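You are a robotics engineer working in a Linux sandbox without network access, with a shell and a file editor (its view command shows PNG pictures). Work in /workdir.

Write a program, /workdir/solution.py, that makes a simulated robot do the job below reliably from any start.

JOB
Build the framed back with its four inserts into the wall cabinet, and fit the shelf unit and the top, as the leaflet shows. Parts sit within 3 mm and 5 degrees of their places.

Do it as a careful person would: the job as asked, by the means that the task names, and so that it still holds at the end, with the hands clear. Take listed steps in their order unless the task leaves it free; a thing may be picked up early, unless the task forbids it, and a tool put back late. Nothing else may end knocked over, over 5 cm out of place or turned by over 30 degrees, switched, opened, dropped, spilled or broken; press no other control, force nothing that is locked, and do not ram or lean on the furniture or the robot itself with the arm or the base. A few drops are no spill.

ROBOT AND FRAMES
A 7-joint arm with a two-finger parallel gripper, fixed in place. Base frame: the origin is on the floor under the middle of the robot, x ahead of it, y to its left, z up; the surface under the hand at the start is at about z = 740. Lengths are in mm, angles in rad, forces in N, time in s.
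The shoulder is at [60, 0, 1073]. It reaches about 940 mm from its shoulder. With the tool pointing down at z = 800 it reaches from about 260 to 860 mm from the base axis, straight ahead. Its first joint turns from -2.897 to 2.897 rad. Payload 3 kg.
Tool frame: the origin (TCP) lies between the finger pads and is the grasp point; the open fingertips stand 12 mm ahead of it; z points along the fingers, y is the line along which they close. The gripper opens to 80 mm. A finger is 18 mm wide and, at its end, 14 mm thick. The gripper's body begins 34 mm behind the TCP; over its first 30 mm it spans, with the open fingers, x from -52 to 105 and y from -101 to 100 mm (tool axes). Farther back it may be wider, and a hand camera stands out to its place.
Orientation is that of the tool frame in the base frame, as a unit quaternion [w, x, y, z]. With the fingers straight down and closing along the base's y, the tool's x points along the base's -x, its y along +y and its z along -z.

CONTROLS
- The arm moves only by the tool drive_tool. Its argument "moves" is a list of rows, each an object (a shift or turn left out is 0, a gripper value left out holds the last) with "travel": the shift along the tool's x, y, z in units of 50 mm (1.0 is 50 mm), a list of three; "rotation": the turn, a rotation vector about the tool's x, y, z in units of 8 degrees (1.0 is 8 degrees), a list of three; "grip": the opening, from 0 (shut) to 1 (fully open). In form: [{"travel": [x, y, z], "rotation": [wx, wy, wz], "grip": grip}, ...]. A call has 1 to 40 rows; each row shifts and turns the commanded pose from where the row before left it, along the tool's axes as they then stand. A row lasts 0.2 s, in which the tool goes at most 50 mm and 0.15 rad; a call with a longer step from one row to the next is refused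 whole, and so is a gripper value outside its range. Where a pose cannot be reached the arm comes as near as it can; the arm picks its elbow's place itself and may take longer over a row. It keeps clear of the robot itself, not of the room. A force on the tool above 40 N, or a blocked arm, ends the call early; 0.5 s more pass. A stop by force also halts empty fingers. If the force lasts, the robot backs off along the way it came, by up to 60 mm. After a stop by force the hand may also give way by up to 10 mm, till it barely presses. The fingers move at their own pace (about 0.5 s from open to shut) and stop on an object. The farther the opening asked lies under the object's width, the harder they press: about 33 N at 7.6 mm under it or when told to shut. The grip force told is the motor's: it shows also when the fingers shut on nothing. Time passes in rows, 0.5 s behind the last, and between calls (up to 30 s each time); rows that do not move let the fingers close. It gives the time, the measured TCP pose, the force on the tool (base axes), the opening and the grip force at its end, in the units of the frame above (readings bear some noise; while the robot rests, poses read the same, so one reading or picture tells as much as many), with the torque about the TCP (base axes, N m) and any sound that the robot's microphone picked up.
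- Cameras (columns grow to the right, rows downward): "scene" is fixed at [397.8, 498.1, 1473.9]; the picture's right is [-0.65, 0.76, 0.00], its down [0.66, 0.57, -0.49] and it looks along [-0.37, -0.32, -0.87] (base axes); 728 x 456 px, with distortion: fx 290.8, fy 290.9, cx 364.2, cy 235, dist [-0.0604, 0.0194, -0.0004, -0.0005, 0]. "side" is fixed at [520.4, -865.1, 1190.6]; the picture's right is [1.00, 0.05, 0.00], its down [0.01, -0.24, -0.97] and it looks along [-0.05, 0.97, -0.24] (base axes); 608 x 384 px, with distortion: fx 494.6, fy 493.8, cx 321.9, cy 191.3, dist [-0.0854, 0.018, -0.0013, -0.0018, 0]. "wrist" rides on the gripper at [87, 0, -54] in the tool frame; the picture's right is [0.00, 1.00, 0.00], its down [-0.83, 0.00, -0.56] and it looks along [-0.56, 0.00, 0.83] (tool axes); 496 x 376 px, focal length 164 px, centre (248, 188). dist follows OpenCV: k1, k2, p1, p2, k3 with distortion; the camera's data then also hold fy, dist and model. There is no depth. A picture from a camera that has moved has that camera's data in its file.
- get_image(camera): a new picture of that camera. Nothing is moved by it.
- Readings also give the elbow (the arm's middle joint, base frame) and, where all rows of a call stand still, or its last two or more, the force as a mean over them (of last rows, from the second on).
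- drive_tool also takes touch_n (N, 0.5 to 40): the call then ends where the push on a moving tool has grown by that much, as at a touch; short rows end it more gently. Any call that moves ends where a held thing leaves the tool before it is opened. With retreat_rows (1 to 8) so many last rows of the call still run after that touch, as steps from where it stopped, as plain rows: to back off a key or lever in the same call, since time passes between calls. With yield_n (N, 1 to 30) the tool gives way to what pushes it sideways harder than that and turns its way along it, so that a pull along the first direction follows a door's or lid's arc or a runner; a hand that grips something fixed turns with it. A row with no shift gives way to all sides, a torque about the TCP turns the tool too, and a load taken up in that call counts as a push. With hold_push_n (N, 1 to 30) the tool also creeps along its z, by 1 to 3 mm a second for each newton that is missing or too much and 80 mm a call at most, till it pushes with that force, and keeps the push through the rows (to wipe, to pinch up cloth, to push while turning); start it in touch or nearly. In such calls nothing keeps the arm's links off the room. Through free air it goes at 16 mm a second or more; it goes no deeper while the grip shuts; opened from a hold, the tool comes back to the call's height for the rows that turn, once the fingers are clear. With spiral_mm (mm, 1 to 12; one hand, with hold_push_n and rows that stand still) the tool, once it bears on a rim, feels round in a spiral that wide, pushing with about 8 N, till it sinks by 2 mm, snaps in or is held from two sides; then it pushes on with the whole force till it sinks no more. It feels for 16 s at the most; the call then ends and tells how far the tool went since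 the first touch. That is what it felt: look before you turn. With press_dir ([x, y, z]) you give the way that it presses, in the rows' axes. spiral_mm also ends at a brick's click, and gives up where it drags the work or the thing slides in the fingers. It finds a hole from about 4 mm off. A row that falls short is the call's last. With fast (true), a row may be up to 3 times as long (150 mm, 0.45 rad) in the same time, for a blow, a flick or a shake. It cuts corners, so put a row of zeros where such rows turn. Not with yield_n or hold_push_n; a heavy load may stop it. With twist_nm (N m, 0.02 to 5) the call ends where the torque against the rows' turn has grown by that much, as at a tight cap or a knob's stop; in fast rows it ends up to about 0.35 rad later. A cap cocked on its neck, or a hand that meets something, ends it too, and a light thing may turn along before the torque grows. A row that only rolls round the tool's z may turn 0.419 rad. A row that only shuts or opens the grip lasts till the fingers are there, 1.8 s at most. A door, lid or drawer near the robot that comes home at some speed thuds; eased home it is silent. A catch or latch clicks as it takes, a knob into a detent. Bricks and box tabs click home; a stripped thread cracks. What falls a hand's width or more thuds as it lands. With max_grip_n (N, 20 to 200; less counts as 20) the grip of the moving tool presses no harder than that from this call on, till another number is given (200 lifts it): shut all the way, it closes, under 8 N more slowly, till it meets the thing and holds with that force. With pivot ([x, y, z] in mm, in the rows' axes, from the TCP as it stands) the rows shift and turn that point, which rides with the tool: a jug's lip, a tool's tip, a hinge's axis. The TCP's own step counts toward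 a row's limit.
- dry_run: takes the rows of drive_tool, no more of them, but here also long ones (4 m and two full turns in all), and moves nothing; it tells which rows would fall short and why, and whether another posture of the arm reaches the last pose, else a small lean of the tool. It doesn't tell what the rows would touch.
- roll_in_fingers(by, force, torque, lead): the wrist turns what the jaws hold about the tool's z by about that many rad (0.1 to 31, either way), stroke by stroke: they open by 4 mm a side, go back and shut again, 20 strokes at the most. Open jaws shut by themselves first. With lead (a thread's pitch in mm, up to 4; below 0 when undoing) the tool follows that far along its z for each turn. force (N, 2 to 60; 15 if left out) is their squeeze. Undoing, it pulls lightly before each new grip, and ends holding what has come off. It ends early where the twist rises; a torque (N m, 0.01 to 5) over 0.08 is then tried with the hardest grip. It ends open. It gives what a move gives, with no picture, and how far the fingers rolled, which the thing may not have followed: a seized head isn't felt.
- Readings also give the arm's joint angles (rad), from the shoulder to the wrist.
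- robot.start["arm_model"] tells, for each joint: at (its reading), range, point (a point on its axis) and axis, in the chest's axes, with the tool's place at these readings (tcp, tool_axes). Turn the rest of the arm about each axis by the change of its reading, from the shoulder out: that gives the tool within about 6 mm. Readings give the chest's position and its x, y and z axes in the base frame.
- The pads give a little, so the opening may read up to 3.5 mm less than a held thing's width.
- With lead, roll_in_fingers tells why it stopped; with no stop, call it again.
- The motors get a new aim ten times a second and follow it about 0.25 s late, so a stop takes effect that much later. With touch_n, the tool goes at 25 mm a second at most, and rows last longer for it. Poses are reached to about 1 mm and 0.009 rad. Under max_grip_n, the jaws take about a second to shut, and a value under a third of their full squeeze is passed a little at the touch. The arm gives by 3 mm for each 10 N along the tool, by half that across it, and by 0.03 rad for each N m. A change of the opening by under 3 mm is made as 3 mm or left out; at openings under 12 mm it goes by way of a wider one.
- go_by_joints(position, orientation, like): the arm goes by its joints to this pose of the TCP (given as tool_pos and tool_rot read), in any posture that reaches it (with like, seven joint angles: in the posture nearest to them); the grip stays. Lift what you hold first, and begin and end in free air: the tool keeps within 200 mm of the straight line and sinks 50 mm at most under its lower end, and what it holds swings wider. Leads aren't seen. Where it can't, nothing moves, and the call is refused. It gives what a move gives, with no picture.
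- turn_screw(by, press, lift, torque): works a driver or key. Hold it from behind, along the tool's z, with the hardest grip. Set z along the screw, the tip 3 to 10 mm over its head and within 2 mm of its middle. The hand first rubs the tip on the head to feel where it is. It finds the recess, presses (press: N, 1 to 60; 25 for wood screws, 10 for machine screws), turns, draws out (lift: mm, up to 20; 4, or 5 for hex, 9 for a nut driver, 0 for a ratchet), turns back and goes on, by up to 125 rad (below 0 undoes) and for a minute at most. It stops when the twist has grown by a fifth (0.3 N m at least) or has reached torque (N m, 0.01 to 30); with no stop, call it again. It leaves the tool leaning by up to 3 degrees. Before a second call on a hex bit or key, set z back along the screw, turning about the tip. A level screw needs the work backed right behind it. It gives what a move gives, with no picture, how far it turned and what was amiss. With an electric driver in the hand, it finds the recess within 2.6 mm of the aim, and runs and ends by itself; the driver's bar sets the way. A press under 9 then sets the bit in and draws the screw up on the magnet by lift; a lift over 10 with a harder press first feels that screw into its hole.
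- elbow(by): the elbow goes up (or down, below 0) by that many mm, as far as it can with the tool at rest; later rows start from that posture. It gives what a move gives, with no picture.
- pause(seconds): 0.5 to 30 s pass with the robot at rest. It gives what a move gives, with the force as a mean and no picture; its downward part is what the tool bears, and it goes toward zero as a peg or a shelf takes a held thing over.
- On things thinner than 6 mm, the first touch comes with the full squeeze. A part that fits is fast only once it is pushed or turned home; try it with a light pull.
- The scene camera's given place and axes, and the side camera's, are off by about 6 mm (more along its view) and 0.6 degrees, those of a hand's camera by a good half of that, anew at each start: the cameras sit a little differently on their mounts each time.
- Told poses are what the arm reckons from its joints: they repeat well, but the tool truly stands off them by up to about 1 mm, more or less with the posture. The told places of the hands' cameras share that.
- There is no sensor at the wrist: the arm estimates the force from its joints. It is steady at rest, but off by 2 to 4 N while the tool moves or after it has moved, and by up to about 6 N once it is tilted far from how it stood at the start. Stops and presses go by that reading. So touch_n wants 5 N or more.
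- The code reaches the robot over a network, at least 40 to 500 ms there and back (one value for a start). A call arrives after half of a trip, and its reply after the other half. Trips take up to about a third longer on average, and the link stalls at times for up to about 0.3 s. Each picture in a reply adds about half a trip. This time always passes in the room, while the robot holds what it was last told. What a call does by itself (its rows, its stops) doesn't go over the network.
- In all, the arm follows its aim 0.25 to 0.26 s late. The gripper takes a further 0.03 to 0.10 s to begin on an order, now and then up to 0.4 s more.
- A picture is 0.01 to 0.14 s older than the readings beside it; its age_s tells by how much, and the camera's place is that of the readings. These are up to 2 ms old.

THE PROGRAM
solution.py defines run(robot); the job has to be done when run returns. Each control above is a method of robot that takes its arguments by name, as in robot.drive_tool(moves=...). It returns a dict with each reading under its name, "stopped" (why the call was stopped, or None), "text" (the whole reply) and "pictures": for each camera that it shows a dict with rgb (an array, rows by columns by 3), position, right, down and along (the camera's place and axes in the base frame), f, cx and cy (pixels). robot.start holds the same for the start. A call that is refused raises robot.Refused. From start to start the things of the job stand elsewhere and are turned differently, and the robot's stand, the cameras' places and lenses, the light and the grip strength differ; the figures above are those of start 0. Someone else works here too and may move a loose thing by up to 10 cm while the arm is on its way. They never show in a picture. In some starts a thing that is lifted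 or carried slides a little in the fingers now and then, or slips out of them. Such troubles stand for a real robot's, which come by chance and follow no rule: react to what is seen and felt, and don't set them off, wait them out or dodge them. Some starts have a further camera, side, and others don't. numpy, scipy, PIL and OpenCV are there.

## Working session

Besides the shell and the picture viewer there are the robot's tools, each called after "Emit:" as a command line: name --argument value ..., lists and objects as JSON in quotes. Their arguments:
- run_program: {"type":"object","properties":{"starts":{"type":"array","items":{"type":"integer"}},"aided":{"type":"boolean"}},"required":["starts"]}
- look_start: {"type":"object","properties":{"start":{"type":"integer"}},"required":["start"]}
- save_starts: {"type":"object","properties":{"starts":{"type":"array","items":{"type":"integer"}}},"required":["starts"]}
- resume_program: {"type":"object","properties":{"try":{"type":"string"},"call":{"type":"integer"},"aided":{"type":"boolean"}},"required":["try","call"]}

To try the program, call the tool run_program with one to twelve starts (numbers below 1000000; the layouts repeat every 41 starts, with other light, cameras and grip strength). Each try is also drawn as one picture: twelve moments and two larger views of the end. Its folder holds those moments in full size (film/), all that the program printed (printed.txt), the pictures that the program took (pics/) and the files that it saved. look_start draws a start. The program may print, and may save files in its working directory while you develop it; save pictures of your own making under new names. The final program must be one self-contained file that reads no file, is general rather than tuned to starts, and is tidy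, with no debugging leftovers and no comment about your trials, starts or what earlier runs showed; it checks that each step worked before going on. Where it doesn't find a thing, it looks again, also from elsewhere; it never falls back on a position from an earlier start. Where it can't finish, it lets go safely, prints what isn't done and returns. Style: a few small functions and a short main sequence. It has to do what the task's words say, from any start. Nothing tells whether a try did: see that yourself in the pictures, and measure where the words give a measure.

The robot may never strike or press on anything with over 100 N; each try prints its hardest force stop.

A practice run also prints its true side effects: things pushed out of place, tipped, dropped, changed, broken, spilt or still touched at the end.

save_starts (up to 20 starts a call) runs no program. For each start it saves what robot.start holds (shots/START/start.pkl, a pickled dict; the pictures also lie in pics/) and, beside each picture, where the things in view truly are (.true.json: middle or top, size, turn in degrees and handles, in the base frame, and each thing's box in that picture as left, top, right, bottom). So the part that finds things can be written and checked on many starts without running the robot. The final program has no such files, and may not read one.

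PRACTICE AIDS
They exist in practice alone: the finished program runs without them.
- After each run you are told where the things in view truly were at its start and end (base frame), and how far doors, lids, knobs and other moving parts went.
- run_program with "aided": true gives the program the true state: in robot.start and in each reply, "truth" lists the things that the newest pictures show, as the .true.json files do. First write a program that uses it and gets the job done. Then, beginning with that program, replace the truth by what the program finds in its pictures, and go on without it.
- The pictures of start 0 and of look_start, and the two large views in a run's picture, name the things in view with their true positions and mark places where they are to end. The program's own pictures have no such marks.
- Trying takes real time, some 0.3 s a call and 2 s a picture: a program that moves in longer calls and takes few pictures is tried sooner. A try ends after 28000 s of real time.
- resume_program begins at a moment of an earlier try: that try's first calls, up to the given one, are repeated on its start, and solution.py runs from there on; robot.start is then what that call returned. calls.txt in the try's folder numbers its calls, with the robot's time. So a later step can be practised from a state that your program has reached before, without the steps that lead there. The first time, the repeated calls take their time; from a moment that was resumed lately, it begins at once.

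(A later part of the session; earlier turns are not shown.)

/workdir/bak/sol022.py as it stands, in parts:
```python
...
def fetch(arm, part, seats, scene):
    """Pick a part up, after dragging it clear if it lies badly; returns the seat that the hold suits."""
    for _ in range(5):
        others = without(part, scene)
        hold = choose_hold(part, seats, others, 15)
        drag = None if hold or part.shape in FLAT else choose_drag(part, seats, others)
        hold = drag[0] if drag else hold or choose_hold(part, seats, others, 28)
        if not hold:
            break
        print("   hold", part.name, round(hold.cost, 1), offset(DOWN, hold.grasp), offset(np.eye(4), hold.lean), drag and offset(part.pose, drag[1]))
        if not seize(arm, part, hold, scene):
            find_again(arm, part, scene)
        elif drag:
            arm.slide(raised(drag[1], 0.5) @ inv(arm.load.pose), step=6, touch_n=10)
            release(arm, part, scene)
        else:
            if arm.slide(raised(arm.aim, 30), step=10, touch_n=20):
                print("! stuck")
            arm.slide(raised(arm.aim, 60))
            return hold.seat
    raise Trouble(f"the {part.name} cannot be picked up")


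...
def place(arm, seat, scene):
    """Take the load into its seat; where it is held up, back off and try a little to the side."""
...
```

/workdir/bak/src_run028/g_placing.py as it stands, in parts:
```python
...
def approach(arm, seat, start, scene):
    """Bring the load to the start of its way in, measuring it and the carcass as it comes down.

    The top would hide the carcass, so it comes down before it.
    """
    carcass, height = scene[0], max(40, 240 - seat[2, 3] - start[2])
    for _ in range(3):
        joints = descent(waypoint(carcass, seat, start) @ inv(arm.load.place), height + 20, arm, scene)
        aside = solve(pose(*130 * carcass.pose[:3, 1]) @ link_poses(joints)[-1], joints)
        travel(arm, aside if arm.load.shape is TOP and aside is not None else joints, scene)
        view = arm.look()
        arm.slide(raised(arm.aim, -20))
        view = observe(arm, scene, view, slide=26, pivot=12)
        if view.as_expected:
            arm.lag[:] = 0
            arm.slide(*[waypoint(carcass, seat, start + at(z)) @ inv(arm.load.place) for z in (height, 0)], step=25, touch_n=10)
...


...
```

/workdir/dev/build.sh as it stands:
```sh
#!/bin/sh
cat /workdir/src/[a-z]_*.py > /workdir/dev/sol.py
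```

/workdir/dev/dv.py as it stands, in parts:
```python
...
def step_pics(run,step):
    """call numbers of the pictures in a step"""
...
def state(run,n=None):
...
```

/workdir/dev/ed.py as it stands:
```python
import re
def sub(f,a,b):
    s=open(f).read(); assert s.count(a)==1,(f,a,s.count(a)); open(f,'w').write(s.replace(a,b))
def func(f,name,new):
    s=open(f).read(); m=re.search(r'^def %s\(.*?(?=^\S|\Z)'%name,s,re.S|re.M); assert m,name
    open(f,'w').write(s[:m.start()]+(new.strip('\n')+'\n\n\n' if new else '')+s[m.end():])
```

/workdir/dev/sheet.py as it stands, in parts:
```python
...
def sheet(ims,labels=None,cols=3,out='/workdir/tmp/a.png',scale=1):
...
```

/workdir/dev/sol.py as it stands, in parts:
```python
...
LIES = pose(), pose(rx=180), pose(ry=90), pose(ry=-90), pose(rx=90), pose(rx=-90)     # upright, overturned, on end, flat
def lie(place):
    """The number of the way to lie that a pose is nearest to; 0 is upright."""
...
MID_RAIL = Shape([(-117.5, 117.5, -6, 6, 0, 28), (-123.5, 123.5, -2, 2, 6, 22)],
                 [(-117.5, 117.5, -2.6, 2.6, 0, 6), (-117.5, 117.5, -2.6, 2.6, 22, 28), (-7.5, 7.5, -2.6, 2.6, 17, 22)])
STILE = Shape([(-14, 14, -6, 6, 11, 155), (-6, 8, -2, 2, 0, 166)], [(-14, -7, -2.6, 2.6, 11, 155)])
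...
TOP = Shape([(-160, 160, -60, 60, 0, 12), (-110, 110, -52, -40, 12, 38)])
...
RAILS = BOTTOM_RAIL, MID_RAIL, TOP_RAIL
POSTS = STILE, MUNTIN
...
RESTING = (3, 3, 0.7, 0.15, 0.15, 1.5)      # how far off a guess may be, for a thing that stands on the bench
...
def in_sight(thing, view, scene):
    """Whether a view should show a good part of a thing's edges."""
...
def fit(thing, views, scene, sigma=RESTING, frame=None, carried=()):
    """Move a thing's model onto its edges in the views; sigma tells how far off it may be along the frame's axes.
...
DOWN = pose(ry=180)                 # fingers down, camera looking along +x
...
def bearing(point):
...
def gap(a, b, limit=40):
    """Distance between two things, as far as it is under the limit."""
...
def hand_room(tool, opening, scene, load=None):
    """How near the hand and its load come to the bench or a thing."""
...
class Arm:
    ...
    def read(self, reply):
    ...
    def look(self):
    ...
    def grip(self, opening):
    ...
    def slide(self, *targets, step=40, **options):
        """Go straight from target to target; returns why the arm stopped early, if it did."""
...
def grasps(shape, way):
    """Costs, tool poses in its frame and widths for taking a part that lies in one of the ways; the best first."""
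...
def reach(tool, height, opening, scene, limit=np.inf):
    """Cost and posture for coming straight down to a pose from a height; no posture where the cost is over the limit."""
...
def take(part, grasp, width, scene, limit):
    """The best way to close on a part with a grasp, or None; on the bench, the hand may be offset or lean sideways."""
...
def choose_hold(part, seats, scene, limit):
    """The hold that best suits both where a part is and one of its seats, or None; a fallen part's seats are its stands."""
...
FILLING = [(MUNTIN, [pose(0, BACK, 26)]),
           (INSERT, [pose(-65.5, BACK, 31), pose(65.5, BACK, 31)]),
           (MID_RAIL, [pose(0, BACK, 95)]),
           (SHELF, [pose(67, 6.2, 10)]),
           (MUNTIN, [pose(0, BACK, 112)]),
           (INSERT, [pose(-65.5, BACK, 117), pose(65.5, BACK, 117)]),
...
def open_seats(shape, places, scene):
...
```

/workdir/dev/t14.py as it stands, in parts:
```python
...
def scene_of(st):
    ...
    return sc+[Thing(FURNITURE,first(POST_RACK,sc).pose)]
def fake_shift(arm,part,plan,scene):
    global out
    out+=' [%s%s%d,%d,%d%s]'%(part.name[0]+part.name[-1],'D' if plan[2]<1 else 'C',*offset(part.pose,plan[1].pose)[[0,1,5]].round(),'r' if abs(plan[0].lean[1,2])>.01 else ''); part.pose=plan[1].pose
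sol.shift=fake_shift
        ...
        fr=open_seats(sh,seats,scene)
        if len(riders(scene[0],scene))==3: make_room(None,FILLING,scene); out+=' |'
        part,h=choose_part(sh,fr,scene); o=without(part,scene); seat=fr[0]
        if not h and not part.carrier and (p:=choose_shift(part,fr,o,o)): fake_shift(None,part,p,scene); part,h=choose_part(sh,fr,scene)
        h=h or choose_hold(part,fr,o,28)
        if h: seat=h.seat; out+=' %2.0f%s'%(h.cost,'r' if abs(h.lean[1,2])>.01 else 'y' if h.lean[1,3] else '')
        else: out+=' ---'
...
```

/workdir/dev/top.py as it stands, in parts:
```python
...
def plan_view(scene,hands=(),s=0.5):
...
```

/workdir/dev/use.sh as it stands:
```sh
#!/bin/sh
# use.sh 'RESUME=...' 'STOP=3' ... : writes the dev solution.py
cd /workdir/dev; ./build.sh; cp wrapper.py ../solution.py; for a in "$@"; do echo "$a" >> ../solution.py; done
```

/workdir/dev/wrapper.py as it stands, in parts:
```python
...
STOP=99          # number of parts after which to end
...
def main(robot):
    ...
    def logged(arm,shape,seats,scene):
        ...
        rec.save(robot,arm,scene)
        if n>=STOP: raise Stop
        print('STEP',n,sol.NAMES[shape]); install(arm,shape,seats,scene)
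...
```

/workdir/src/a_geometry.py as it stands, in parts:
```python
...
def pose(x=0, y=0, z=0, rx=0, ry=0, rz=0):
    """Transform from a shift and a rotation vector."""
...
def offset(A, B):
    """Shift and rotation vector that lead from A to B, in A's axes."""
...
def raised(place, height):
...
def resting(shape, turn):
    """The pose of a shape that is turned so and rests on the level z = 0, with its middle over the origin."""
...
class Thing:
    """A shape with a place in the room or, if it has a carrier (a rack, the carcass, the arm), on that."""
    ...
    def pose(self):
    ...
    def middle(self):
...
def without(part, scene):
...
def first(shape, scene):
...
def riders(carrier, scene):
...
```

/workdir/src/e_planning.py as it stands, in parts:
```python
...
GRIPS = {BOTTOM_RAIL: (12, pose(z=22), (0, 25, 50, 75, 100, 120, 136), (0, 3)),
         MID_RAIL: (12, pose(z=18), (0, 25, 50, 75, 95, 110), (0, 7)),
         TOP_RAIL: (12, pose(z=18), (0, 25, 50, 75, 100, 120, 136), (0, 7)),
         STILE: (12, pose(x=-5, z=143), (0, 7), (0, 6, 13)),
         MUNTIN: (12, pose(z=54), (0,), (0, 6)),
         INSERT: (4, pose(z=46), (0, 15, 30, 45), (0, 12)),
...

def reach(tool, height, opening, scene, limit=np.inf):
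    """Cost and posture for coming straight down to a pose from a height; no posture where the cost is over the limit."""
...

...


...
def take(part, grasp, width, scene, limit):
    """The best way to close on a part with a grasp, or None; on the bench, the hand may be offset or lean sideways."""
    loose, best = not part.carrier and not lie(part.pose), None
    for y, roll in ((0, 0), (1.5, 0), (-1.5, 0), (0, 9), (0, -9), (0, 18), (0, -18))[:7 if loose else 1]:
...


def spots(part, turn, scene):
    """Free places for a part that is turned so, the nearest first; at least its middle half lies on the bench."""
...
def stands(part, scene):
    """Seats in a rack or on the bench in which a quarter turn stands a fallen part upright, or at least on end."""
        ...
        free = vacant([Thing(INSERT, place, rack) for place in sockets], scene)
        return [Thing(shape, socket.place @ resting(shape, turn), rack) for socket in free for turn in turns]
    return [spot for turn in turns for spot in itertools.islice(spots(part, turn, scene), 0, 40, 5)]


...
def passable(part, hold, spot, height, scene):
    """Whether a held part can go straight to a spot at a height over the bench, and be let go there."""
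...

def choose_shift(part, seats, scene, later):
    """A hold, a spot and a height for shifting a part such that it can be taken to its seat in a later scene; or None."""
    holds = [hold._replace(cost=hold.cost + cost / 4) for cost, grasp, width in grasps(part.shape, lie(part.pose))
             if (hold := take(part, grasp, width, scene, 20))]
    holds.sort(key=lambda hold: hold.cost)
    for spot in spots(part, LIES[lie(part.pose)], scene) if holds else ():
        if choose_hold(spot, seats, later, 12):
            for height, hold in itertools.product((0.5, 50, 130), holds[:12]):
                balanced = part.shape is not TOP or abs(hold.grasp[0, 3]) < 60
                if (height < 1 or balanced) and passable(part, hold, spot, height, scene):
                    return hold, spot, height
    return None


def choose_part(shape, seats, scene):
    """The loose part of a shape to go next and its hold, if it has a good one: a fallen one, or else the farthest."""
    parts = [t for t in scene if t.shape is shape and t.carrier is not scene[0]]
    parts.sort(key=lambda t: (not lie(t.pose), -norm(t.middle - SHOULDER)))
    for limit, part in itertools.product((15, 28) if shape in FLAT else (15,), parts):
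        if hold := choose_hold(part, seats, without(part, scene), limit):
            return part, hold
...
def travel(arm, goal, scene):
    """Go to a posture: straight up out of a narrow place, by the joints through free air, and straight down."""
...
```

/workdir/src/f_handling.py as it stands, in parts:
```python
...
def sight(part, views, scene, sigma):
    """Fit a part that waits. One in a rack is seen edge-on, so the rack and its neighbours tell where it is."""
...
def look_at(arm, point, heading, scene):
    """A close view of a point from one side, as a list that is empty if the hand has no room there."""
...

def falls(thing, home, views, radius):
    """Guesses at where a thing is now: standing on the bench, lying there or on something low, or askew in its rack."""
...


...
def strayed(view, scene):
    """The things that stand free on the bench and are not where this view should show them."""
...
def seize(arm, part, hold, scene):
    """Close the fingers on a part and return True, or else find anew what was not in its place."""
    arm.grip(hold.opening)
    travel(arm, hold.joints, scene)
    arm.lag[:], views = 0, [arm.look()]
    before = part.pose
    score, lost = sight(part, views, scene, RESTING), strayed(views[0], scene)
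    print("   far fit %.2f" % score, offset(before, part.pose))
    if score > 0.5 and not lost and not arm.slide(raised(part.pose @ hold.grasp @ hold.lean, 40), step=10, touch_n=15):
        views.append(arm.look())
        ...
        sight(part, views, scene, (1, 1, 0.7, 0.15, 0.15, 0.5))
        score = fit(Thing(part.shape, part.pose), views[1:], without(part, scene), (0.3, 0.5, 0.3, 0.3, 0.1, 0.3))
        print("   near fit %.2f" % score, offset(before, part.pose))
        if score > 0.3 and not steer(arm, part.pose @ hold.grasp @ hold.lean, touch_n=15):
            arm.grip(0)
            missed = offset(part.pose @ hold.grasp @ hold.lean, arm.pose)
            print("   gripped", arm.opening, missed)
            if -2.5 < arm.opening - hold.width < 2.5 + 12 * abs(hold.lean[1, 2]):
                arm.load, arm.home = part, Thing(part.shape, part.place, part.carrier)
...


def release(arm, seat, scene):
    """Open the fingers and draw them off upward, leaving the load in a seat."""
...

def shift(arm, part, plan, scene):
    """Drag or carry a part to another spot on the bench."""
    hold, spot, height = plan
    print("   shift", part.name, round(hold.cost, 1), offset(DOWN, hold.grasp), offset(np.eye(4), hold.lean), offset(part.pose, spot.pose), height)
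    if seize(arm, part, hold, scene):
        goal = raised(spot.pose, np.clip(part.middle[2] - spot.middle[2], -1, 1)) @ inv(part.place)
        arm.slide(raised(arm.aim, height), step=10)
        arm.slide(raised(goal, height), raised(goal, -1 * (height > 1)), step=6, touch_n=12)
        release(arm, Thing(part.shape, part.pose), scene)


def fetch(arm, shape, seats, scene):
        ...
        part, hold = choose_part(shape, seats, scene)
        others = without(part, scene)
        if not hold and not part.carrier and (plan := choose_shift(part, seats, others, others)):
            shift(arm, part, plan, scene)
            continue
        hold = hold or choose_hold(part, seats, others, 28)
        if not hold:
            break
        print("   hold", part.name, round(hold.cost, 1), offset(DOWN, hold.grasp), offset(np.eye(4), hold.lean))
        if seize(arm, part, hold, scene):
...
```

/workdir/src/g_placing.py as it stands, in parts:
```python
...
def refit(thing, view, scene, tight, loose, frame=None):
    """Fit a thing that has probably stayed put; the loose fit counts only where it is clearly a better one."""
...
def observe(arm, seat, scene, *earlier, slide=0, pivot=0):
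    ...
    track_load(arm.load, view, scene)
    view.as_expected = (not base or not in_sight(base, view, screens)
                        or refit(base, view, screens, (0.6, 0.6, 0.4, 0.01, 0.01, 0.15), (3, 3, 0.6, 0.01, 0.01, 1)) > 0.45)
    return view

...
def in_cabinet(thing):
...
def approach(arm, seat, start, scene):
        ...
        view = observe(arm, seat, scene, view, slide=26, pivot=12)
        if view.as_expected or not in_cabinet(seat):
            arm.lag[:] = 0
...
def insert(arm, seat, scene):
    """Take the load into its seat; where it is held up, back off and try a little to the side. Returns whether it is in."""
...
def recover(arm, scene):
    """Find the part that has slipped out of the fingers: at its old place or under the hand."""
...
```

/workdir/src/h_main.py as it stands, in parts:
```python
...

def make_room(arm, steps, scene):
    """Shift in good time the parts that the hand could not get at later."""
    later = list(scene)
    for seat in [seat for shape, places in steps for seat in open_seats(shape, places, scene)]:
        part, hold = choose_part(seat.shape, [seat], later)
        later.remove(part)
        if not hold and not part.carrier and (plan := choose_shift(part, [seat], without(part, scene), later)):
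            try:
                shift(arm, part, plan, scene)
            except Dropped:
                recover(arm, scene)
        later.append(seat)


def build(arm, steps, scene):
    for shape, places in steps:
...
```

```bash
cd /workdir/dev; cat top.py; cat > t52.py <<'E'
from t14 import *
for st in range(41):
    if not os.path.exists(f'/workdir/tmp/scene{st}.pkl'): continue
    sc=scene_of(st); b,m,t=[first(s,sc) for s in RAILS]
    print(st,'gaps b-m %.0f b-t %.0f m-t %.0f'%(gap(b,m,99),gap(b,t,99),gap(m,t,99)),offset(m.pose,t.pose)[[0,1,5]].round(),offset(m.pose,b.pose)[[0,1,5]].round(), 'r', [int(norm((x.middle-SHOULDER)[:2])) for x in (b,m,t,first(TOP,sc),first(SHELF,sc))])
E
python t52.py; (python t14.py $(seq 0 19) > ../tmp/p1.txt &  python t14.py $(seq 20 39) > ../tmp/p2.txt; wait); cat ../tmp/p1.txt ../tmp/p2.txt
```

```text
from t14 import *
def plan_view(scene,hands=(),s=0.5):
    im=np.full((int(1250*s),int(1100*s),3),40,'u1')
    px=lambda P:np.c_[(P[:,0]+100)*s,(1000-P[:,1])*s].round().astype('i4')
    B=[(apply(t.pose,list(itertools.product(*b))),t) for t in scene for b in t.shape.hull]
    for C,t in sorted(B,key=lambda c:c[0][:,2].max()):
        h=C[:,2].max()-BENCH; cv2.fillConvexPoly(im,cv2.convexHull(px(C)),(int(90+min(h,200)*.8),int(160-min(h,200)*.5),70))
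    for T,op in hands:
        for b in hand(op).hull: cv2.polylines(im,[cv2.convexHull(px(apply(T,list(itertools.product(*b)))))],True,(120,200,255))
    cv2.circle(im,tuple(px(SHOULDER[None])[0]),int(796*s),(255,255,255)); cv2.circle(im,tuple(px(SHOULDER[None])[0]),5,(255,255,255))
    return im
if __name__=='__main__':
    S=list(map(int,sys.argv[1:])); sheet([plan_view(scene_of(s),s=.42) for s in S],S,4)
0 gaps b-m 31 b-t 88 m-t 45 [ -33.  -73. -173.] [-12.  45.  -1.] r [506, 508, 567, 720, 742]
1 gaps b-m 48 b-t 99 m-t 37 [  14.  -54. -177.] [ -29.   65. -177.] r [592, 595, 612, 692, 712]
2 gaps b-m 39 b-t 62 m-t 55 [49. 78.  4.] [-167.   41.   87.] r [514, 658, 728, 839, 862]
3 gaps b-m 29 b-t 75 m-t 33 [ 47. -55.  -4.] [ -9.  41. 180.] r [546, 545, 517, 790, 761]
4 gaps b-m 99 b-t 99 m-t 25 [ 51.  56. -15.] [ 51. 204. 174.] r [782, 655, 721, 842, 756]
5 gaps b-m 20 b-t 54 m-t 24 [  36.  -39. -178.] [ -2.  40. 176.] r [593, 612, 606, 783, 647]
6 gaps b-m 20 b-t 62 m-t 29 [-54.  45.  -1.] [-26. -36.   2.] r [665, 702, 675, 848, 783]
7 gaps b-m 23 b-t 57 m-t 24 [  25.  -39. -178.] [ 22.  37. 179.] r [608, 642, 637, 875, 793]
8 gaps b-m 40 b-t 94 m-t 32 [ -43.  -53. -176.] [22. 59.  3.] r [508, 555, 620, 643, 678]
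9 gaps b-m 81 b-t 99 m-t 17 [   8.   35. -178.] [ -93. -232.   97.] r [372, 548, 574, 663, 657]
10 gaps b-m 37 b-t 77 m-t 29 [  32.  -51. -173.] [ 5. 51.  1.] r [584, 613, 616, 722, 740]
11 gaps b-m 19 b-t 46 m-t 16 [-17.  30.   1.] [  7. -38.  -3.] r [619, 629, 629, 717, 798]
12 gaps b-m 29 b-t 62 m-t 21 [26. 33. -0.] [ 19. -52.  -5.] r [578, 585, 624, 683, 665]
13 gaps b-m 27 b-t 82 m-t 99 [-244.  102.   97.] [-149.  173.   94.] r [712, 523, 671, 802, 843]
14 gaps b-m 24 b-t 56 m-t 20 [ -60.  -44. -175.] [-46.  38.  -1.] r [660, 641, 715, 742, 763]
15 gaps b-m 33 b-t 72 m-t 25 [54. 38.  0.] [ 19. -53.  -3.] r [546, 546, 611, 653, 714]
16 gaps b-m 94 b-t 59 m-t 38 [-66.  53.   3.] [-184. -161.  105.] r [409, 648, 625, 687, 640]
17 gaps b-m 28 b-t 60 m-t 19 [ -19.  -40. -176.] [-45.  40.  -0.] r [579, 547, 579, 819, 773]
18 gaps b-m 46 b-t 97 m-t 36 [ -8.  58. 176.] [ 42. -60.  -1.] r [625, 604, 621, 808, 696]
20 gaps b-m 72 b-t 66 m-t 42 [ 19.  58. 178.] [-201.   22.  -92.] r [455, 646, 677, 762, 846]
21 gaps b-m 28 b-t 68 m-t 27 [-43.  40.  -0.] [-21. -42. 179.] r [683, 717, 693, 812, 860]
22 gaps b-m 48 b-t 92 m-t 36 [   0.  -53. -178.] [149. 197.  85.] r [334, 538, 565, 644, 669]
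23 gaps b-m 99 b-t 99 m-t 24 [ 91.  48. 160.] [ 219. -330.   71.] r [810, 533, 627, 688, 761]
24 gaps b-m 40 b-t 99 m-t 38 [ 20. -57. 177.] [14. 57. -3.] r [621, 665, 684, 769, 748]
25 gaps b-m 99 b-t 27 m-t 99 [ -34. -165. -179.] [  14. -235.   18.] r [546, 659, 533, 682, 772]
26 gaps b-m 18 b-t 52 m-t 22 [17. 40.  2.] [ 29. -37. 177.] r [584, 567, 597, 787, 713]
29 gaps b-m 99 b-t 38 m-t 99 [-22. 165.   1.] [-60. 247.  17.] r [595, 687, 600, 776, 757]
30 gaps b-m 35 b-t 73 m-t 24 [-32.  44.   5.] [-10. -50.   1.] r [622, 646, 631, 757, 796]
31 gaps b-m 18 b-t 69 m-t 37 [-15. -50. 179.] [-32.  51.  -8.] r [629, 618, 654, 694, 703]
32 gaps b-m 34 b-t 68 m-t 45 [-71.  65.  10.] [160.  28. 100.] r [512, 619, 618, 608, 708]
34 gaps b-m 99 b-t 35 m-t 99 [ 74. 195. -24.] [129. 244. -17.] r [577, 729, 629, 772, 735]
35 gaps b-m 32 b-t 60 m-t 27 [  61.  -45. -174.] [ 47.  47. 178.] r [655, 710, 662, 892, 885]
36 gaps b-m 99 b-t 99 m-t 51 [ 116.   66. -179.] [  39. -209.  179.] r [844, 763, 630, 744, 757]
37 gaps b-m 99 b-t 88 m-t 31 [41. 49. -5.] [  37.  195. -167.] r [870, 684, 748, 633, 506]
38 gaps b-m 99 b-t 58 m-t 99 [  37. -157. -175.] [  13. -232. -176.] r [568, 685, 623, 637, 686]
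39 gaps b-m 33 b-t 61 m-t 16 [  -8.   29. -179.] [  0. -45.   0.] r [578, 591, 594, 783, 747]
 0: 10  4  3 |  2  9  6  5  0  0  3  2  3  1 7s
 1:  4  6  3 |  2  7  6  3  0  0  3  1  7y  1 7s
 2:  3  4  3 [mlD0,0,25] |  2 10  4  6  5  0  1  0  4  2 15s
 3: 10  4  3 |  2  7 10  5  0  0  3  1  3  2 6s
 4: [blC-35,-35,0r]  5  9  3 [mlD-35,0,-25] [tpD0,0,-25r] |  2  4  1  8 12r  0  0  0  4  9 24s
 5: [blD-70,0,0]  8  9  3 [mlD-35,0,0] |  2  1  1  7  2  0  2  1  3  1 18s
 6: [blD-35,0,0]  9  5  4 |  2  3  4  6  0  0  2  0  3  7 12s
 7: [blD-35,0,0] 10  5  3 [mlD-35,0,0] |  2  1  1  7  0  0  3  2  3  4 17s
 8: [blD-35,0,0]  9  5  3 |  2  4  6  4  0  0  3  1  3  2 15s
 9:  3  6  3 |  2  3  2 15y  0  0  0  0  3  9 8s
10: [blD70,0,0]  7  6  3 |  2  3  3  8  2  0  1  0  3  1 13s
11:  7  5  3 |  2  3  5 14  0  0  3  3  3  1 8s
12: 10  6  3 |  2  3  4 12  0  0  1  0  3  1 7s
13:  9  5  3 [mlD0,-35,0] [tpD-35,35,0] |  2  5  5  7y  1  0  1  0  4 12 24s
14: 11  9  7 |  2  5  6  9y  0  0  1  1  4  6 10s
15: [blD35,0,0] 10  4  3 [mlD35,0,0] [tpD0,35,0] |  2  3  4  8y  0  0  1  0  3  3 24s
16:  3  9  3 |  2  4  4  6  0  0  0  0  3  1 5s
17:  8  4  3 |  2  3  4  7  0  0  1  0  3  2 5s
18:  5  5  3 |  2  4  6  3  0  0  1  0  4  5 6s
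20:  3  4  3 [mlD35,0,0] |  2 11  2  4  0  0  3  0  3  6 10s
21: [blD35,0,0]  9  5  3 |  2  5  4  6  1  0  2  0  3  3 10s
22:  5  5  3 [mlD-35,0,0] |  2  3  4  6  0  0  1  0  3  5y 10s
23: [blD0,35,0r]  5  4  3 [mlD35,0,0] [tpD0,35,0] |  2  3  2  6  0  0  1  0  3  3 17s
24: [blD70,0,0]  8 12  3 |  2  5  3  5  0  0  2  0  3  1 16s
25:  5  4  3 |  2  3  7  3  0  0  3  2  3  2 5s
26: 11  4  3 [mlD35,0,0] |  2  8 14  6  0  0  3  1  3  2 9s
29: 13  4  3 [stD35,0,0r] |  2  1  1  3  0  0  1  0  4 13r 9s
30: [blD-70,0,0]  7  4  3 [stC0,0,90r] [tpD0,35,25] |  2  4  4  8  0  0  0  0  3  7 44s
31: 12  5  3 |  2  1  1  6  0  0  2  2  6y 12 12s
32:  4  6  4 [tpD0,35,0] |  2  2  2  3  0  0  0  2  5  2 10s
34:  7  4  3 |  2  4  4  3  0  0  1  0  3  2 4s
35:  6  5  3 [stC-110,-35,0r] |  2  4  5  3 11  0  3  1  4 --- 29s
36: [blD-35,0,0]  8  5  3 |  2  3  2  3  0  0  0  0 12 14 16s
37: ---  3 --- [mlD-70,0,0] |  3  1  4  5  0  0  4 15 11  1 29s
38:  6  4  3 [tpD0,35,0] |  2  7  8  3  0  0  1  0  3  8y 9s
39: [blD-70,0,0]  7  4  3 [mlD35,-35,0] |  2  3  3  6  1  0  1  0  4  2 18s
```

```bash
cd /workdir/dev; cat > t53.py <<'E'
from top import *
sheet([plan_view(scene_of(s),s=.7) for s in (35,37)],[35,37],2)
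for s in (35,37):
    for t in scene_of(s): print(s,t.name,pp(t.pose)[[0,1,5]].round(),int(norm((t.middle-SHOULDER)[:2])),int(bearing(t.middle)))
E
python t53.py
```

```text
35 carcass [541. 327. -39.] 581 34
35 leaflet [469. 790. -47.] 960 61
35 top [778. 530. 174.] 892 36
35 shelf unit [914. 234. -80.] 885 15
35 insert rack [748. 151. 135.] 704 12
35 insert [801. 204. 135.] 768 15
35 insert [766. 169. 135.] 725 13
35 insert [731. 133. 135.] 683 11
35 insert [695.  98. 135.] 642 8
35 post rack [311. 598. -45.] 648 67
35 muntin [254. 541. -45.] 574 70
35 muntin [292. 579. -45.] 623 68
35 stile [330. 617. 135.] 673 66
35 stile [368. 656. -45.] 724 64
35 bottom rail [444. 532.  43.] 655 54
35 middle rail [ 444.  598. -135.] 710 57
35 top rail [369. 586.  51.] 662 62
35 furniture [311. 598. -45.] 218 76
37 carcass [ 377.  381. -103.] 495 50
37 leaflet [636. 740. -93.] 983 48
37 top [595. 338. -91.] 633 32
37 shelf unit [563.  63. -86.] 506 7
37 insert rack [384.  79.  90.] 333 13
37 insert [459.  79.  90.] 406 11
37 insert [409.  79.  90.] 357 12
37 insert [359.  79.  90.] 309 14
37 insert [309.  79.  90.] 261 17
37 post rack [391. 702. -90.] 776 64
37 muntin [310. 702. -90.] 745 70
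37 muntin [364. 702. -90.] 764 66
37 stile [418. 702.  90.] 788 62
37 stile [472. 702. -90.] 814 59
37 bottom rail [ 451.  778. -164.] 870 63
37 middle rail [422. 581.   3.] 684 58
37 top rail [460. 633.  -2.] 748 57
37 furniture [391. 702. -90.] 579 98
```

View /workdir/tmp/a.png

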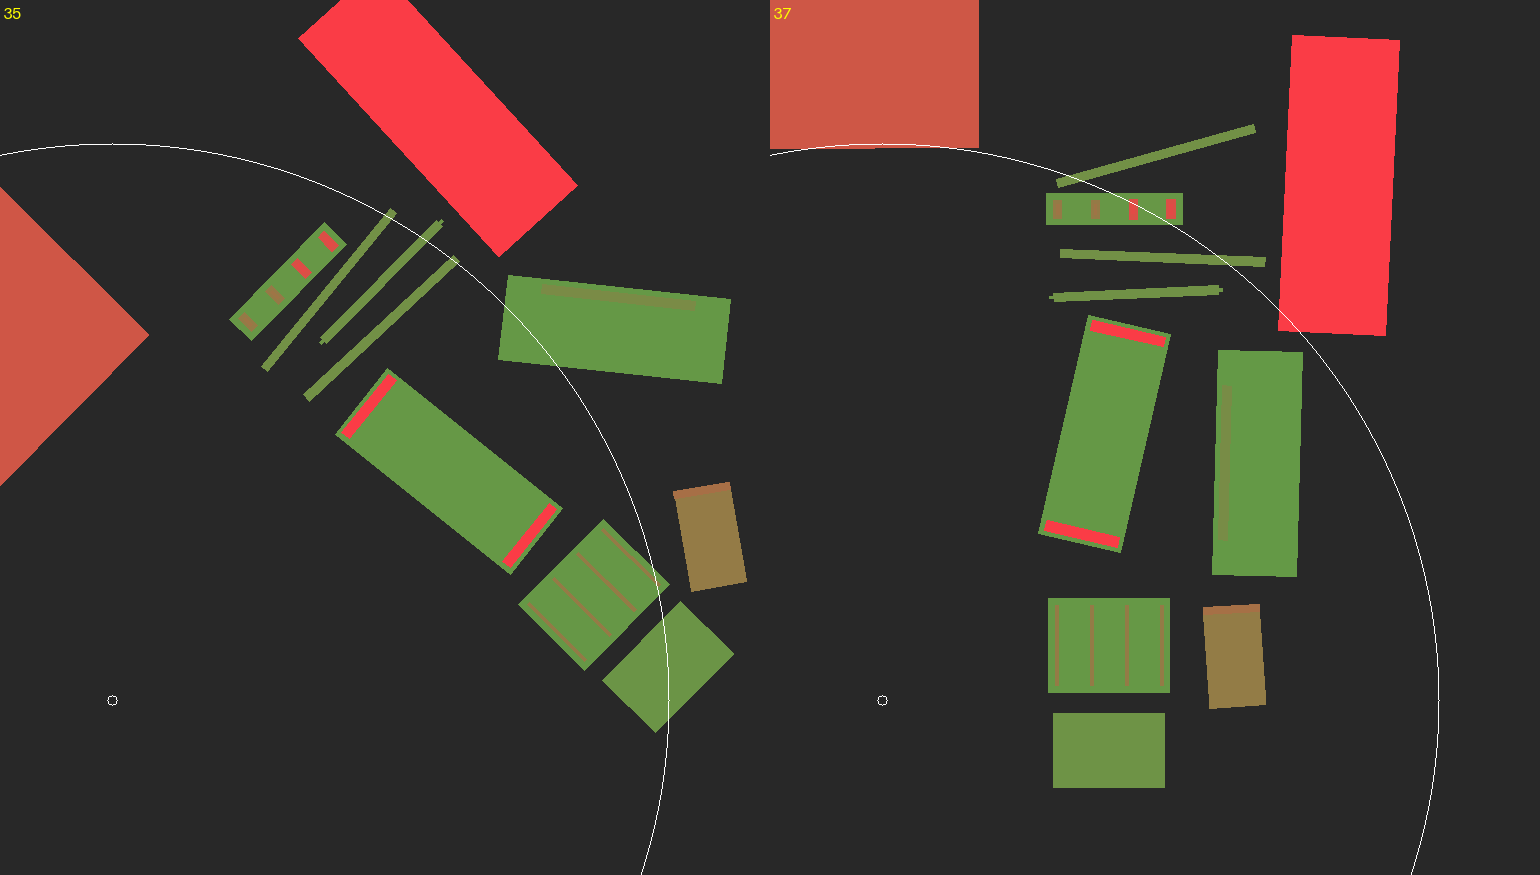

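```bash
cd /workdir/dev; cat > t54.py <<'E'
from top import *
def holds(part,o,lim=40): return sorted([(round(h.cost,1),round(c,1),offset(DOWN,g).round(),offset(np.eye(4),h.lean).round()) for c,g,w in grasps(part.shape,0) if (h:=take(part,g,w,o,lim))],key=lambda h:h[0])
sc=scene_of(35); part=first(TOP,sc); o=[t for t in sc if t.shape in (CARCASS,LEAFLET,POST_RACK,INSERT_RACK,FURNITURE)]
hs=holds(part,o); print('35 top',len(hs)); [print(h) for h in hs[:5]]
print(len(holds(part,[])))
sc=scene_of(37); part=first(BOTTOM_RAIL,sc); o=without(part,sc)
hs=holds(part,o); print('37 rail',len(hs)); [print(h) for h in hs[:5]]
hs=holds(part,[t for t in o if t.shape is not STILE]); print('37 rail no stiles',len(hs)); [print(h) for h in hs[:5]]
hs=holds(part,[]); print('37 rail alone',len(hs)); [print(h) for h in hs[:5]]
part=[t for t in sc if t.shape is STILE][1]; o=[t for t in sc if t.shape not in (STILE,BOTTOM_RAIL)]
hs=holds(part,o); print('37 stile',len(hs)); [print(h) for h in hs[:8]]
E
python t54.py
```

```text
35 top 4
(np.float64(25.5), 18.0, array([-100.,  -46.,  -32.,  -19.,   -0., -179.]), array([  0.,   0.,   0., -18.,   0.,   0.]))
(np.float64(25.8), 18.0, array([-100.,  -46.,  -32.,    0.,   12.,    0.]), array([ 0.,  0.,  0., 18.,  0.,  0.]))
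(np.float64(26.3), 17.0, array([-100.,  -46.,  -28.,  -19.,   -0., -179.]), array([  0.,   0.,   0., -18.,   0.,   0.]))
(np.float64(26.7), 17.0, array([-100.,  -46.,  -28.,    0.,   12.,    0.]), array([ 0.,  0.,  0., 18.,  0.,  0.]))
9
37 rail 0
37 rail no stiles 6
(np.float64(15.4), 2.3, array([-25.,   0., -25.,   0.,  12.,   0.]), array([ 0.,  0.,  0., 18.,  0.,  0.]))
(np.float64(16.0), 2.8, array([ -0.,   0., -25.,   0.,  24.,   0.]), array([ 0.,  0.,  0., 18.,  0.,  0.]))
(np.float64(17.3), 3.8, array([-50.,   0., -25.,   0.,  12.,   0.]), array([0., 0., 0., 9., 0., 0.]))
(np.float64(19.9), 3.0, array([-50.,   0., -22.,   0.,  12.,   0.]), array([0., 0., 0., 9., 0., 0.]))
(np.float64(21.2), 1.5, array([-25.,   0., -22.,   0.,  12.,   0.]), array([ 0.,  0.,  0., 18.,  0.,  0.]))
37 rail alone 80
(0.0, 15.8, array([-136.,    0.,  -25.,    0.,    0.,    0.]), array([0., 0., 0., 0., 0., 0.]))
(0.0, 15.8, array([-136.,    0.,  -25.,   -0.,   -0., -180.]), array([0., 0., 0., 0., 0., 0.]))
(np.float64(0.1), 9.9, array([-100.,    0.,  -25.,    0.,   12.,    0.]), array([0., 0., 0., 0., 0., 0.]))
(np.float64(0.1), 9.9, array([-100.,    0.,  -25.,  -19.,   -0., -179.]), array([0., 0., 0., 0., 0., 0.]))
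(np.float64(0.1), 13.5, array([-120.,    0.,  -25.,    0.,   12.,    0.]), array([0., 0., 0., 0., 0., 0.]))
37 stile 54
(0.0, 1.0, array([   5.,    0., -143.,  -19.,   -0., -179.]), array([0., 0., 0., 0., 0., 0.]))
(0.0, np.float64(1.0), array([  12.,    0., -143.,  -19.,   -0., -179.]), array([0., 0., 0., 0., 0., 0.]))
(0.0, 1.0, array([  -2.,    0., -143.,  -19.,   -0., -179.]), array([0., 0., 0., 0., 0., 0.]))
(0.0, 2.0, array([   5.,    0., -143.,  -37.,   -0., -176.]), array([0., 0., 0., 0., 0., 0.]))
(0.0, np.float64(2.0), array([  12.,    0., -143.,  -37.,   -0., -176.]), array([0., 0., 0., 0., 0., 0.]))
(0.0, 2.0, array([  -2.,    0., -143.,  -37.,   -0., -176.]), array([0., 0., 0., 0., 0., 0.]))
(0.0, 2.5, array([   5.,    0., -149.,  -19.,   -0., -179.]), array([0., 0., 0., 0., 0., 0.]))
(0.0, np.float64(2.5), array([  12.,    0., -149.,  -19.,   -0., -179.]), array([0., 0., 0., 0., 0., 0.]))
```

```bash
cd /workdir/dev; cat > t55.py <<'E'
from top import *
sc=scene_of(37); part=[t for t in sc if t.shape is STILE][1]; o=[t for t in sc if t is not part and t.shape not in (BOTTOM_RAIL,)]
for seat in open_seats(STILE,FRAME[1][1],sc):
    print(seat.place[:3,3])
    for c,g,w in grasps(STILE,0):
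        h=take(part,g,w,o,60)
        if h and abs(g[0,3]+5)<1 and g[2,3]>150:
            goal=seat.pose@g
            print('  ',round(c,1),g[:3,0].round(2),round(h.cost,1),'room %.0f'%hand_room(goal,17,o),'reach %.1f'%reach(goal,225-26,17,o)[0], 'blind',(seat.place @ g)[0, 0] * seat.place[0, 3] > 20)
    h=choose_hold(part,[seat],o,80); print(h and h.cost)
E
python t55.py
```

```text
[-132.  -46.   26.]
   4.2 [-0.98  0.    0.21] 3.0 room -3 reach inf blind False
   4.2 [ 0.98 -0.   -0.21] 0.0 room -3 reach inf blind True
   5.2 [-0.91  0.    0.41] 2.1 room -6 reach inf blind False
   5.2 [ 0.91 -0.   -0.41] 0.0 room -6 reach inf blind True
   6.2 [ 0.81 -0.   -0.59] 0.0 room -7 reach inf blind True
   7.2 [ 0.67 -0.   -0.74] 0.0 room -7 reach inf blind True
None
[132. -46.  26.]
   4.2 [-0.98  0.    0.21] 3.0 room -3 reach inf blind False
   4.2 [ 0.98 -0.   -0.21] 0.0 room -3 reach inf blind True
   5.2 [-0.91  0.    0.41] 2.1 room -6 reach inf blind False
   5.2 [ 0.91 -0.   -0.41] 0.0 room -6 reach inf blind True
   6.2 [ 0.81 -0.   -0.59] 0.0 room -7 reach inf blind True
   7.2 [ 0.67 -0.   -0.74] 0.0 room -7 reach inf blind True
None
```

```bash
cd /workdir/src; python - <<'E'
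import sys; sys.path.insert(0,'../dev')
from ed import *
sub('e_planning.py','''def reach(tool,''','''def presses(shape, way):
    """Like grasps, of width 0: fingertips in a row press on top of a rail or post, so as to drag it."""
    frame = inv(resting(shape, pose(ry=90 * (shape in POSTS and way > 3)) @ pose() @ LIES[way]))
    return []


def reach(tool,''')
func('e_planning.py','presses','''
def presses(shape):
    """Like grasps, but of no width: fingertips in a row press on top of a standing rail, so as to drag it."""
    shifts = GRIPS[shape][2][:-1]
    for x, turn, tilt in itertools.product({*shifts, *np.negative(shifts)}, (90, -90), (0, -12, 12)):
        yield 60 + abs(x) / 10 + abs(tilt), pose(x, 0, shape.high[2] + 9.5, rz=turn) @ DOWN @ pose(ry=tilt), 0
''')
sub('e_planning.py','loose, best = not part.carrier and not lie(part.pose), None','loose, best = width and not part.carrier and not lie(part.pose), None')
func('e_planning.py','choose_shift','''
def choose_shift(part, seats, scene, later):
    """A hold, a spot and a height for shifting a part such that it can be taken to its seat in a later scene; or None."""
    way = lie(part.pose)
    ways_to_hold = [*grasps(part.shape, way), *(presses(part.shape) if part.shape in RAILS and not way else ())]
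    holds = [hold._replace(cost=hold.cost + cost / 4) for cost, grasp, width in ways_to_hold
             if (hold := take(part, grasp, width, scene, 28))]
    holds.sort(key=lambda hold: hold.cost)
    for spot in spots(part, LIES[way], scene) if holds else ():
        along, across = abs(offset(part.pose, spot.pose)[:2])
        if choose_hold(spot, seats, later, 12):
            for height, hold in itertools.product((0.5, 50, 130), holds[:12]):
                if hold.width:
                    steady = height < 1 or part.shape is not TOP or abs(hold.grasp[0, 3]) < 60
                else:
                    steady = height < 1 and across < 0.6 * along
                if steady and passable(part, hold, spot, height, scene):
                    return hold, spot, height
    return None
''')
sub('e_planning.py','''        return [Thing(shape, socket.place @ resting(shape, turn), rack) for socket in free for turn in turns]''',
'''        rounds = (pose(), pose(x=2, rz=180))[:1 + (shape is STILE)]
        return [Thing(shape, s.place @ r @ resting(shape, turn), rack) for s in free for r in rounds for turn in turns]''')
sub('f_handling.py','''    arm.grip(hold.opening)
    travel(arm, hold.joints, scene)
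    arm.lag[:], views = 0, [arm.look()]
    before = part.pose
    score, lost = sight(part, views, scene, RESTING), strayed(views[0], scene)''','''    arm.grip(hold.opening)
    views = side_view(arm, part, scene) if part.shape in RAILS and not part.carrier else []
    travel(arm, hold.joints, scene)
    arm.lag[:] = 0
    views.append(arm.look())
    before = part.pose
    score, lost = sight(part, views, scene, RESTING), strayed(views[-1], scene)''')
sub('f_handling.py','views[1:], without','views[-1:], without')
sub('f_handling.py','''            arm.grip(0)
''','''            arm.grip(0 if hold.width else hold.opening)
''')
sub('f_handling.py','if -2.5 < arm.opening - hold.width','if not hold.width or -2.5 < arm.opening - hold.width')
sub('f_handling.py','''def falls(thing''','''def side_view(arm, rail, scene):
    """A view across a rail, which shows both its ends."""
    across = np.degrees(np.arctan2(rail.pose[1, 0], rail.pose[0, 0])) + 90
    across += 180 * (np.cos(np.radians(across - bearing(rail.middle))) < 0)
    return look_at(arm, rail.middle, across, scene) or look_at(arm, rail.middle, across + 180, scene)


def falls(thing''')
sub('f_handling.py','''        hold = hold or choose_hold(part, seats, others, 28)
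''','''        hold = hold or choose_hold(part, seats, others, 28)
        if not hold and part.carrier:
            hold = choose_hold(part, stands(part, scene), others, 28)       # by way of another place in the rack
''')
sub('f_handling.py','''    """Drag or carry a part to another spot on the bench."""''','''    """Drag or carry a part to another spot on the bench; returns whether the hand got hold of it."""''')
sub('f_handling.py','''    if seize(arm, part, hold, scene):
        goal = raised(spot.pose, np.clip(part.middle[2] - spot.middle[2], -1, 1)) @ inv(part.place)
        arm.slide(raised(arm.aim, height), step=10)
        arm.slide(raised(goal, height), raised(goal, -1 * (height > 1)), step=6, touch_n=12)
        release(arm, Thing(part.shape, part.pose), scene)
''','''    if not seize(arm, part, hold, scene):
        return False
    goal = raised(spot.pose, np.clip(part.middle[2] - spot.middle[2], -1, 1)) @ inv(part.place)
    if not hold.width:
        goal[2, 3] = arm.aim[2, 3]
    arm.slide(raised(arm.aim, height), step=10)
    arm.slide(raised(goal, height), raised(goal, -1 * (height > 1)), step=6, touch_n=12)
    release(arm, Thing(part.shape, part.pose), scene)
    return True
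''')
func('h_main.py','make_room','''
def make_room(arm, steps, scene):
    """Shift in good time the parts that the hand could not get at later."""
    later = list(scene)
    for seat in [seat for shape, places in steps for seat in open_seats(shape, places, scene)]:
        for _ in range(3):
            part, hold = choose_part(seat.shape, [seat], later)
            plan = not hold and not part.carrier and choose_shift(part, [seat], without(part, scene), without(part, later))
            try:
                if not plan or shift(arm, part, plan, scene):
                    break
            except Dropped:
                recover(arm, scene)
        later = without(part, later) + [seat]
''')
sub('g_placing.py','''    view.as_expected = (not base or not in_sight(base, view, screens)
                        or refit(base, view, screens, (0.6, 0.6, 0.4, 0.01, 0.01, 0.15), (3, 3, 0.6, 0.01, 0.01, 1)) > 0.45)
    return view''','''    view.as_expected, tight = True, (0.6, 0.6, 0.4, 0.01, 0.01, 0.15)
    if base and not in_cabinet(seat):
        fit(base, [view], screens, tight, carried=riders(base, scene))
    elif base and in_sight(base, view, screens):
        view.as_expected = refit(base, view, screens, tight, (3, 3, 0.6, 0.01, 0.01, 1)) > 0.45
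    return view''')
sub('g_placing.py','if view.as_expected or not in_cabinet(seat):','if view.as_expected:')
E
cd ../dev; ./build.sh; sed -i "s/else 'C',/else 'C',/; s/'r' if abs(plan\[0\].lean\[1,2\])>.01 else ''); part.pose=plan\[1\].pose/'r' if abs(plan[0].lean[1,2])>.01 else 'P' if not plan[0].width else ''); part.pose=plan[1].pose; return True/" t14.py
python - <<'E'
import re
s=open('/workdir/dev/t14.py').read()
s=s.replace("        if h: seat=h.seat;","        if not h and part.carrier and (h:=choose_hold(part,stands(part,scene),o,28)): part.place=h.seat.place; out+=' [rack %.0f]'%h.cost; h=choose_hold(part,fr,o,28)\n        if h: seat=h.seat;")
open('/workdir/dev/t14.py','w').write(s)
E
python t14.py 35 4 13 & python t14.py 37 11 39 5 7; wait
```

```text
37: ---  3 [rack 1] --- [mlD-70,0,0] |  3  1  4  5  0  0  4 15 11  1 35s
11:  7  5  3 |  2  3  5 14  0  0  3  3  3  1 10s
35:  6  5  3 [stC-110,-35,0r] [tpD35,0,90r] |  2  4  5  3 11  0  3  1  4  3 53s
39: [blD-70,0,0]  7  4  3 [mlD35,-35,0] |  2  3  3  6  1  0  1  0  4  2 25s
 5: [blD-70,0,0]  8  9  3 [mlD-35,0,0] |  2  1  1  7  2  0  2  1  3  1 22s
 4: [blD70,-35,25P]  3  9  3 [mlD-35,0,-25] [tpD0,0,-25r] |  2  4  1  8 12r  0  0  0  4  9 50s
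 7: [blD-35,0,0] 10  5  3 [mlD-35,0,0] |  2  1  1  7  0  0  3  2  3  4 21s
13:  9  5  3 [mlD0,-35,0] [tpD-35,35,0] |  2  5  5  7y  1  0  1  0  4 12 26s
```

```bash
cd /workdir/dev; cat > t56.py <<'E'
from top import *
sc=scene_of(37); part=first(BOTTOM_RAIL,sc); o=without(part,sc)
hs=sorted([h._replace(cost=h.cost+c/4) for c,g,w in presses(part.shape) if (h:=take(part,g,w,o,60))],key=lambda h:h.cost)
for h in hs[:8]: print(round(h.cost,1),h.grasp[:3,3],h.grasp[:3,0].round(2))
seats=open_seats(BOTTOM_RAIL,FRAME[0][1],sc)
for sp in itertools.islice(spots(part,pose(),o),60):
    h=choose_hold(sp,seats,o,20)
    if h: print(offset(part.pose,sp.pose)[[0,1,5]].round(),round(h.cost,1),[passable(part,x,sp,.5,o) for x in hs[:4]])
part=[t for t in sc if t.shape is STILE][1]; sc=[t for t in sc if t.shape not in (STILE,BOTTOM_RAIL)]
for s in stands(part,sc+[part]):
    h=choose_hold(part,[s],sc,40); tw=Thing(STILE,s.place,s.carrier); 
    print(pp(s.place).round(),h and round(h.cost,1),[(x:=choose_hold(tw,[q],sc,40)) and round(x.cost,1) for q in open_seats(STILE,FRAME[1][1],sc)] if not lie(s.pose) else '')
E
python t56.py
```

```text
[  0.  27.   5.   0.   0. 180.] None [np.float64(3.1), np.float64(5.1)]
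[ -0.  27. 171. 180.   0. 180.] None 
[-2. 27.  5.  0.  0. -0.] 1.0 [None, None]
[ -2.  27. 171. 180.   0.  -0.] None 
[ 0. 81.  5.  0.  0.  0.] 1.0 [None, None]
[  0.  81. 171. 180.   0.   0.] None 
[  2.  81.   5.   0.   0. 180.] None [np.float64(3.1), np.float64(5.1)]
[  2.  81. 171. 180.   0. 180.] None 
```

```bash
cd /workdir/src; python - <<'E'
import sys; sys.path.insert(0,'../dev')
from ed import *
func('e_planning.py','presses','')
sub('e_planning.py','loose, best = width and not part.carrier','loose, best = not part.carrier')
func('e_planning.py','choose_shift','''
def choose_shift(part, seats, scene, later):
    """How to shift a part, or a rail beside it, such that it can be taken to its seat in a later scene; or None."""
    later = without(part, later)
    for thing in [part] + [t for t in later if t.shape in RAILS and not t.carrier and gap(part, t) < 25]:
        way, others = lie(thing.pose), without(thing, scene)
        holds = [hold._replace(cost=hold.cost + cost / 4) for cost, grasp, width in grasps(thing.shape, way)
                 if (hold := take(thing, grasp, width, others, 28))]
        holds.sort(key=lambda hold: hold.cost)
        for spot in spots(thing, LIES[way], others) if holds else ():
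            moved, rest = (spot, later) if thing is part else (part, without(thing, later) + [spot])
            for height, hold in itertools.product((0.5, 50, 130), holds[:12]) if choose_hold(moved, seats, rest, 12) else ():
                balanced = thing.shape is not TOP or abs(hold.grasp[0, 3]) < 60
                if (height < 1 or balanced) and passable(thing, hold, spot, height, others):
                    return thing, hold, spot, height
    return None
''')
sub('e_planning.py','''        rounds = (pose(), pose(x=2, rz=180))[:1 + (shape is STILE)]
        return [Thing(shape, s.place @ r @ resting(shape, turn), rack) for s in free for r in rounds for turn in turns]''',
'''        return [Thing(shape, socket.place @ resting(shape, turn), rack) for socket in free for turn in turns]''')
sub('f_handling.py','''            arm.grip(0 if hold.width else hold.opening)
''','''            arm.grip(0)
''')
sub('f_handling.py','if not hold.width or -2.5 < arm.opening - hold.width','if -2.5 < arm.opening - hold.width')
sub('f_handling.py','''        if not hold and part.carrier:
            hold = choose_hold(part, stands(part, scene), others, 28)       # by way of another place in the rack
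''','')
sub('f_handling.py','''    if not hold.width:
        goal[2, 3] = arm.aim[2, 3]
''','')
sub('f_handling.py','''def shift(arm, part, plan, scene):''','''def shift(arm, plan, scene):''')
sub('f_handling.py','''    hold, spot, height = plan''','''    part, hold, spot, height = plan''')
sub('f_handling.py','''        others = without(part, scene)
        if not hold and not part.carrier and (plan := choose_shift(part, seats, others, others)):
            shift(arm, part, plan, scene)
            continue
        hold = hold or choose_hold(part, seats, others, 28)''','''        if not hold and not part.carrier and (plan := choose_shift(part, seats, scene, scene)):
            shift(arm, plan, scene)
            continue
        hold = hold or choose_hold(part, seats, without(part, scene), 28)''')
sub('h_main.py','choose_shift(part, [seat], without(part, scene), without(part, later))','choose_shift(part, [seat], scene, later)')
sub('h_main.py','shift(arm, part, plan, scene)','shift(arm, plan, scene)')
s=open('/workdir/dev/t14.py').read()
s=s.replace("        if not h and part.carrier and (h:=choose_hold(part,stands(part,scene),o,28)): part.place=h.seat.place; out+=' [rack %.0f]'%h.cost; h=choose_hold(part,fr,o,28)\n","")
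s=s.replace("def fake_shift(arm,part,plan,scene):\n    global out\n","def fake_shift(arm,plan,scene):\n    global out\n    part,*plan=plan\n").replace("choose_shift(part,fr,o,o)): fake_shift(None,part,p,scene)","choose_shift(part,fr,scene,scene)): fake_shift(None,p,scene)")
open('/workdir/dev/t14.py','w').write(s)
E
cd ../dev; ./build.sh; cat > t51.py <<'E'
from top import *
run='028_start52'; ids=step_pics(run,5); a,sc=state(run,ids[-1]+12)
part=first(MID_RAIL,sc); seats=open_seats(MID_RAIL,FILLING[2][1],sc)
t0=time.time(); p=choose_shift(part,seats,sc,sc); print(time.time()-t0)
print(p[0].name,p[1].cost,offset(DOWN,p[1].grasp),offset(p[0].pose,p[2].pose),p[3])
E
(python t51.py; python t14.py 35 4 ) & python t14.py 11 39 9 ; wait
```

```text
5.0737504959106445
top rail 11.731737169394602 [ 136.    0.  -25.   -0.   -0. -180.] [ -0.02 -35.    -2.54  -0.01   0.06  -0.  ] 0.5
11:  7  5  3 |  2  3  5 14  0  0  3  3  3  1 9s
39: [blD-70,0,0]  7  4  3 [mlD35,-35,0] |  2  3  3  6  1  0  1  0  4  2 18s
 9:  3  6  3 |  2  3  2 15y  0  0  0  0  3  9 8s
35:  6  5  3 [stC-110,-35,0r] [tpD35,0,90r] |  2  4  5  3 11  0  3  1  4  3 41s
 4: [blC0,-35,0r]  5  9  3 [mlD-35,0,-25] [tpD0,0,-25r] |  2  4  1  8 12r  0  0  0  4  9 19s
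```

```bash
cd /workdir; python - <<'E'
s=open('dev/wrapper.py').read()
s=s.replace("if n>=STOP: raise Stop","if n>=(STOP(start) if callable(STOP) else STOP): raise Stop")
open('dev/wrapper.py','w').write(s)
E
dev/use.sh 'STOP=lambda s: 99 if s==35 else 7' 'DROPS=lambda s:{0:{0:"low",3:"low",4:"swing"},1:{0:"swing",4:"low"},3:{1:"swing",5:"low",6:"low"},17:{2:"low",3:"swing"},16:{4:"low",6:"swing"}}.get(s,{})'; tail -3 solution.py; cp -r src bak/src_run030
```

```text
def run(robot): rec.wrap(main,robot)
STOP=lambda s: 99 if s==35 else 7
DROPS=lambda s:{0:{0:"low",3:"low",4:"swing"},1:{0:"swing",4:"low"},3:{1:"swing",5:"low",6:"low"},17:{2:"low",3:"swing"},16:{4:"low",6:"swing"}}.get(s,{})
```

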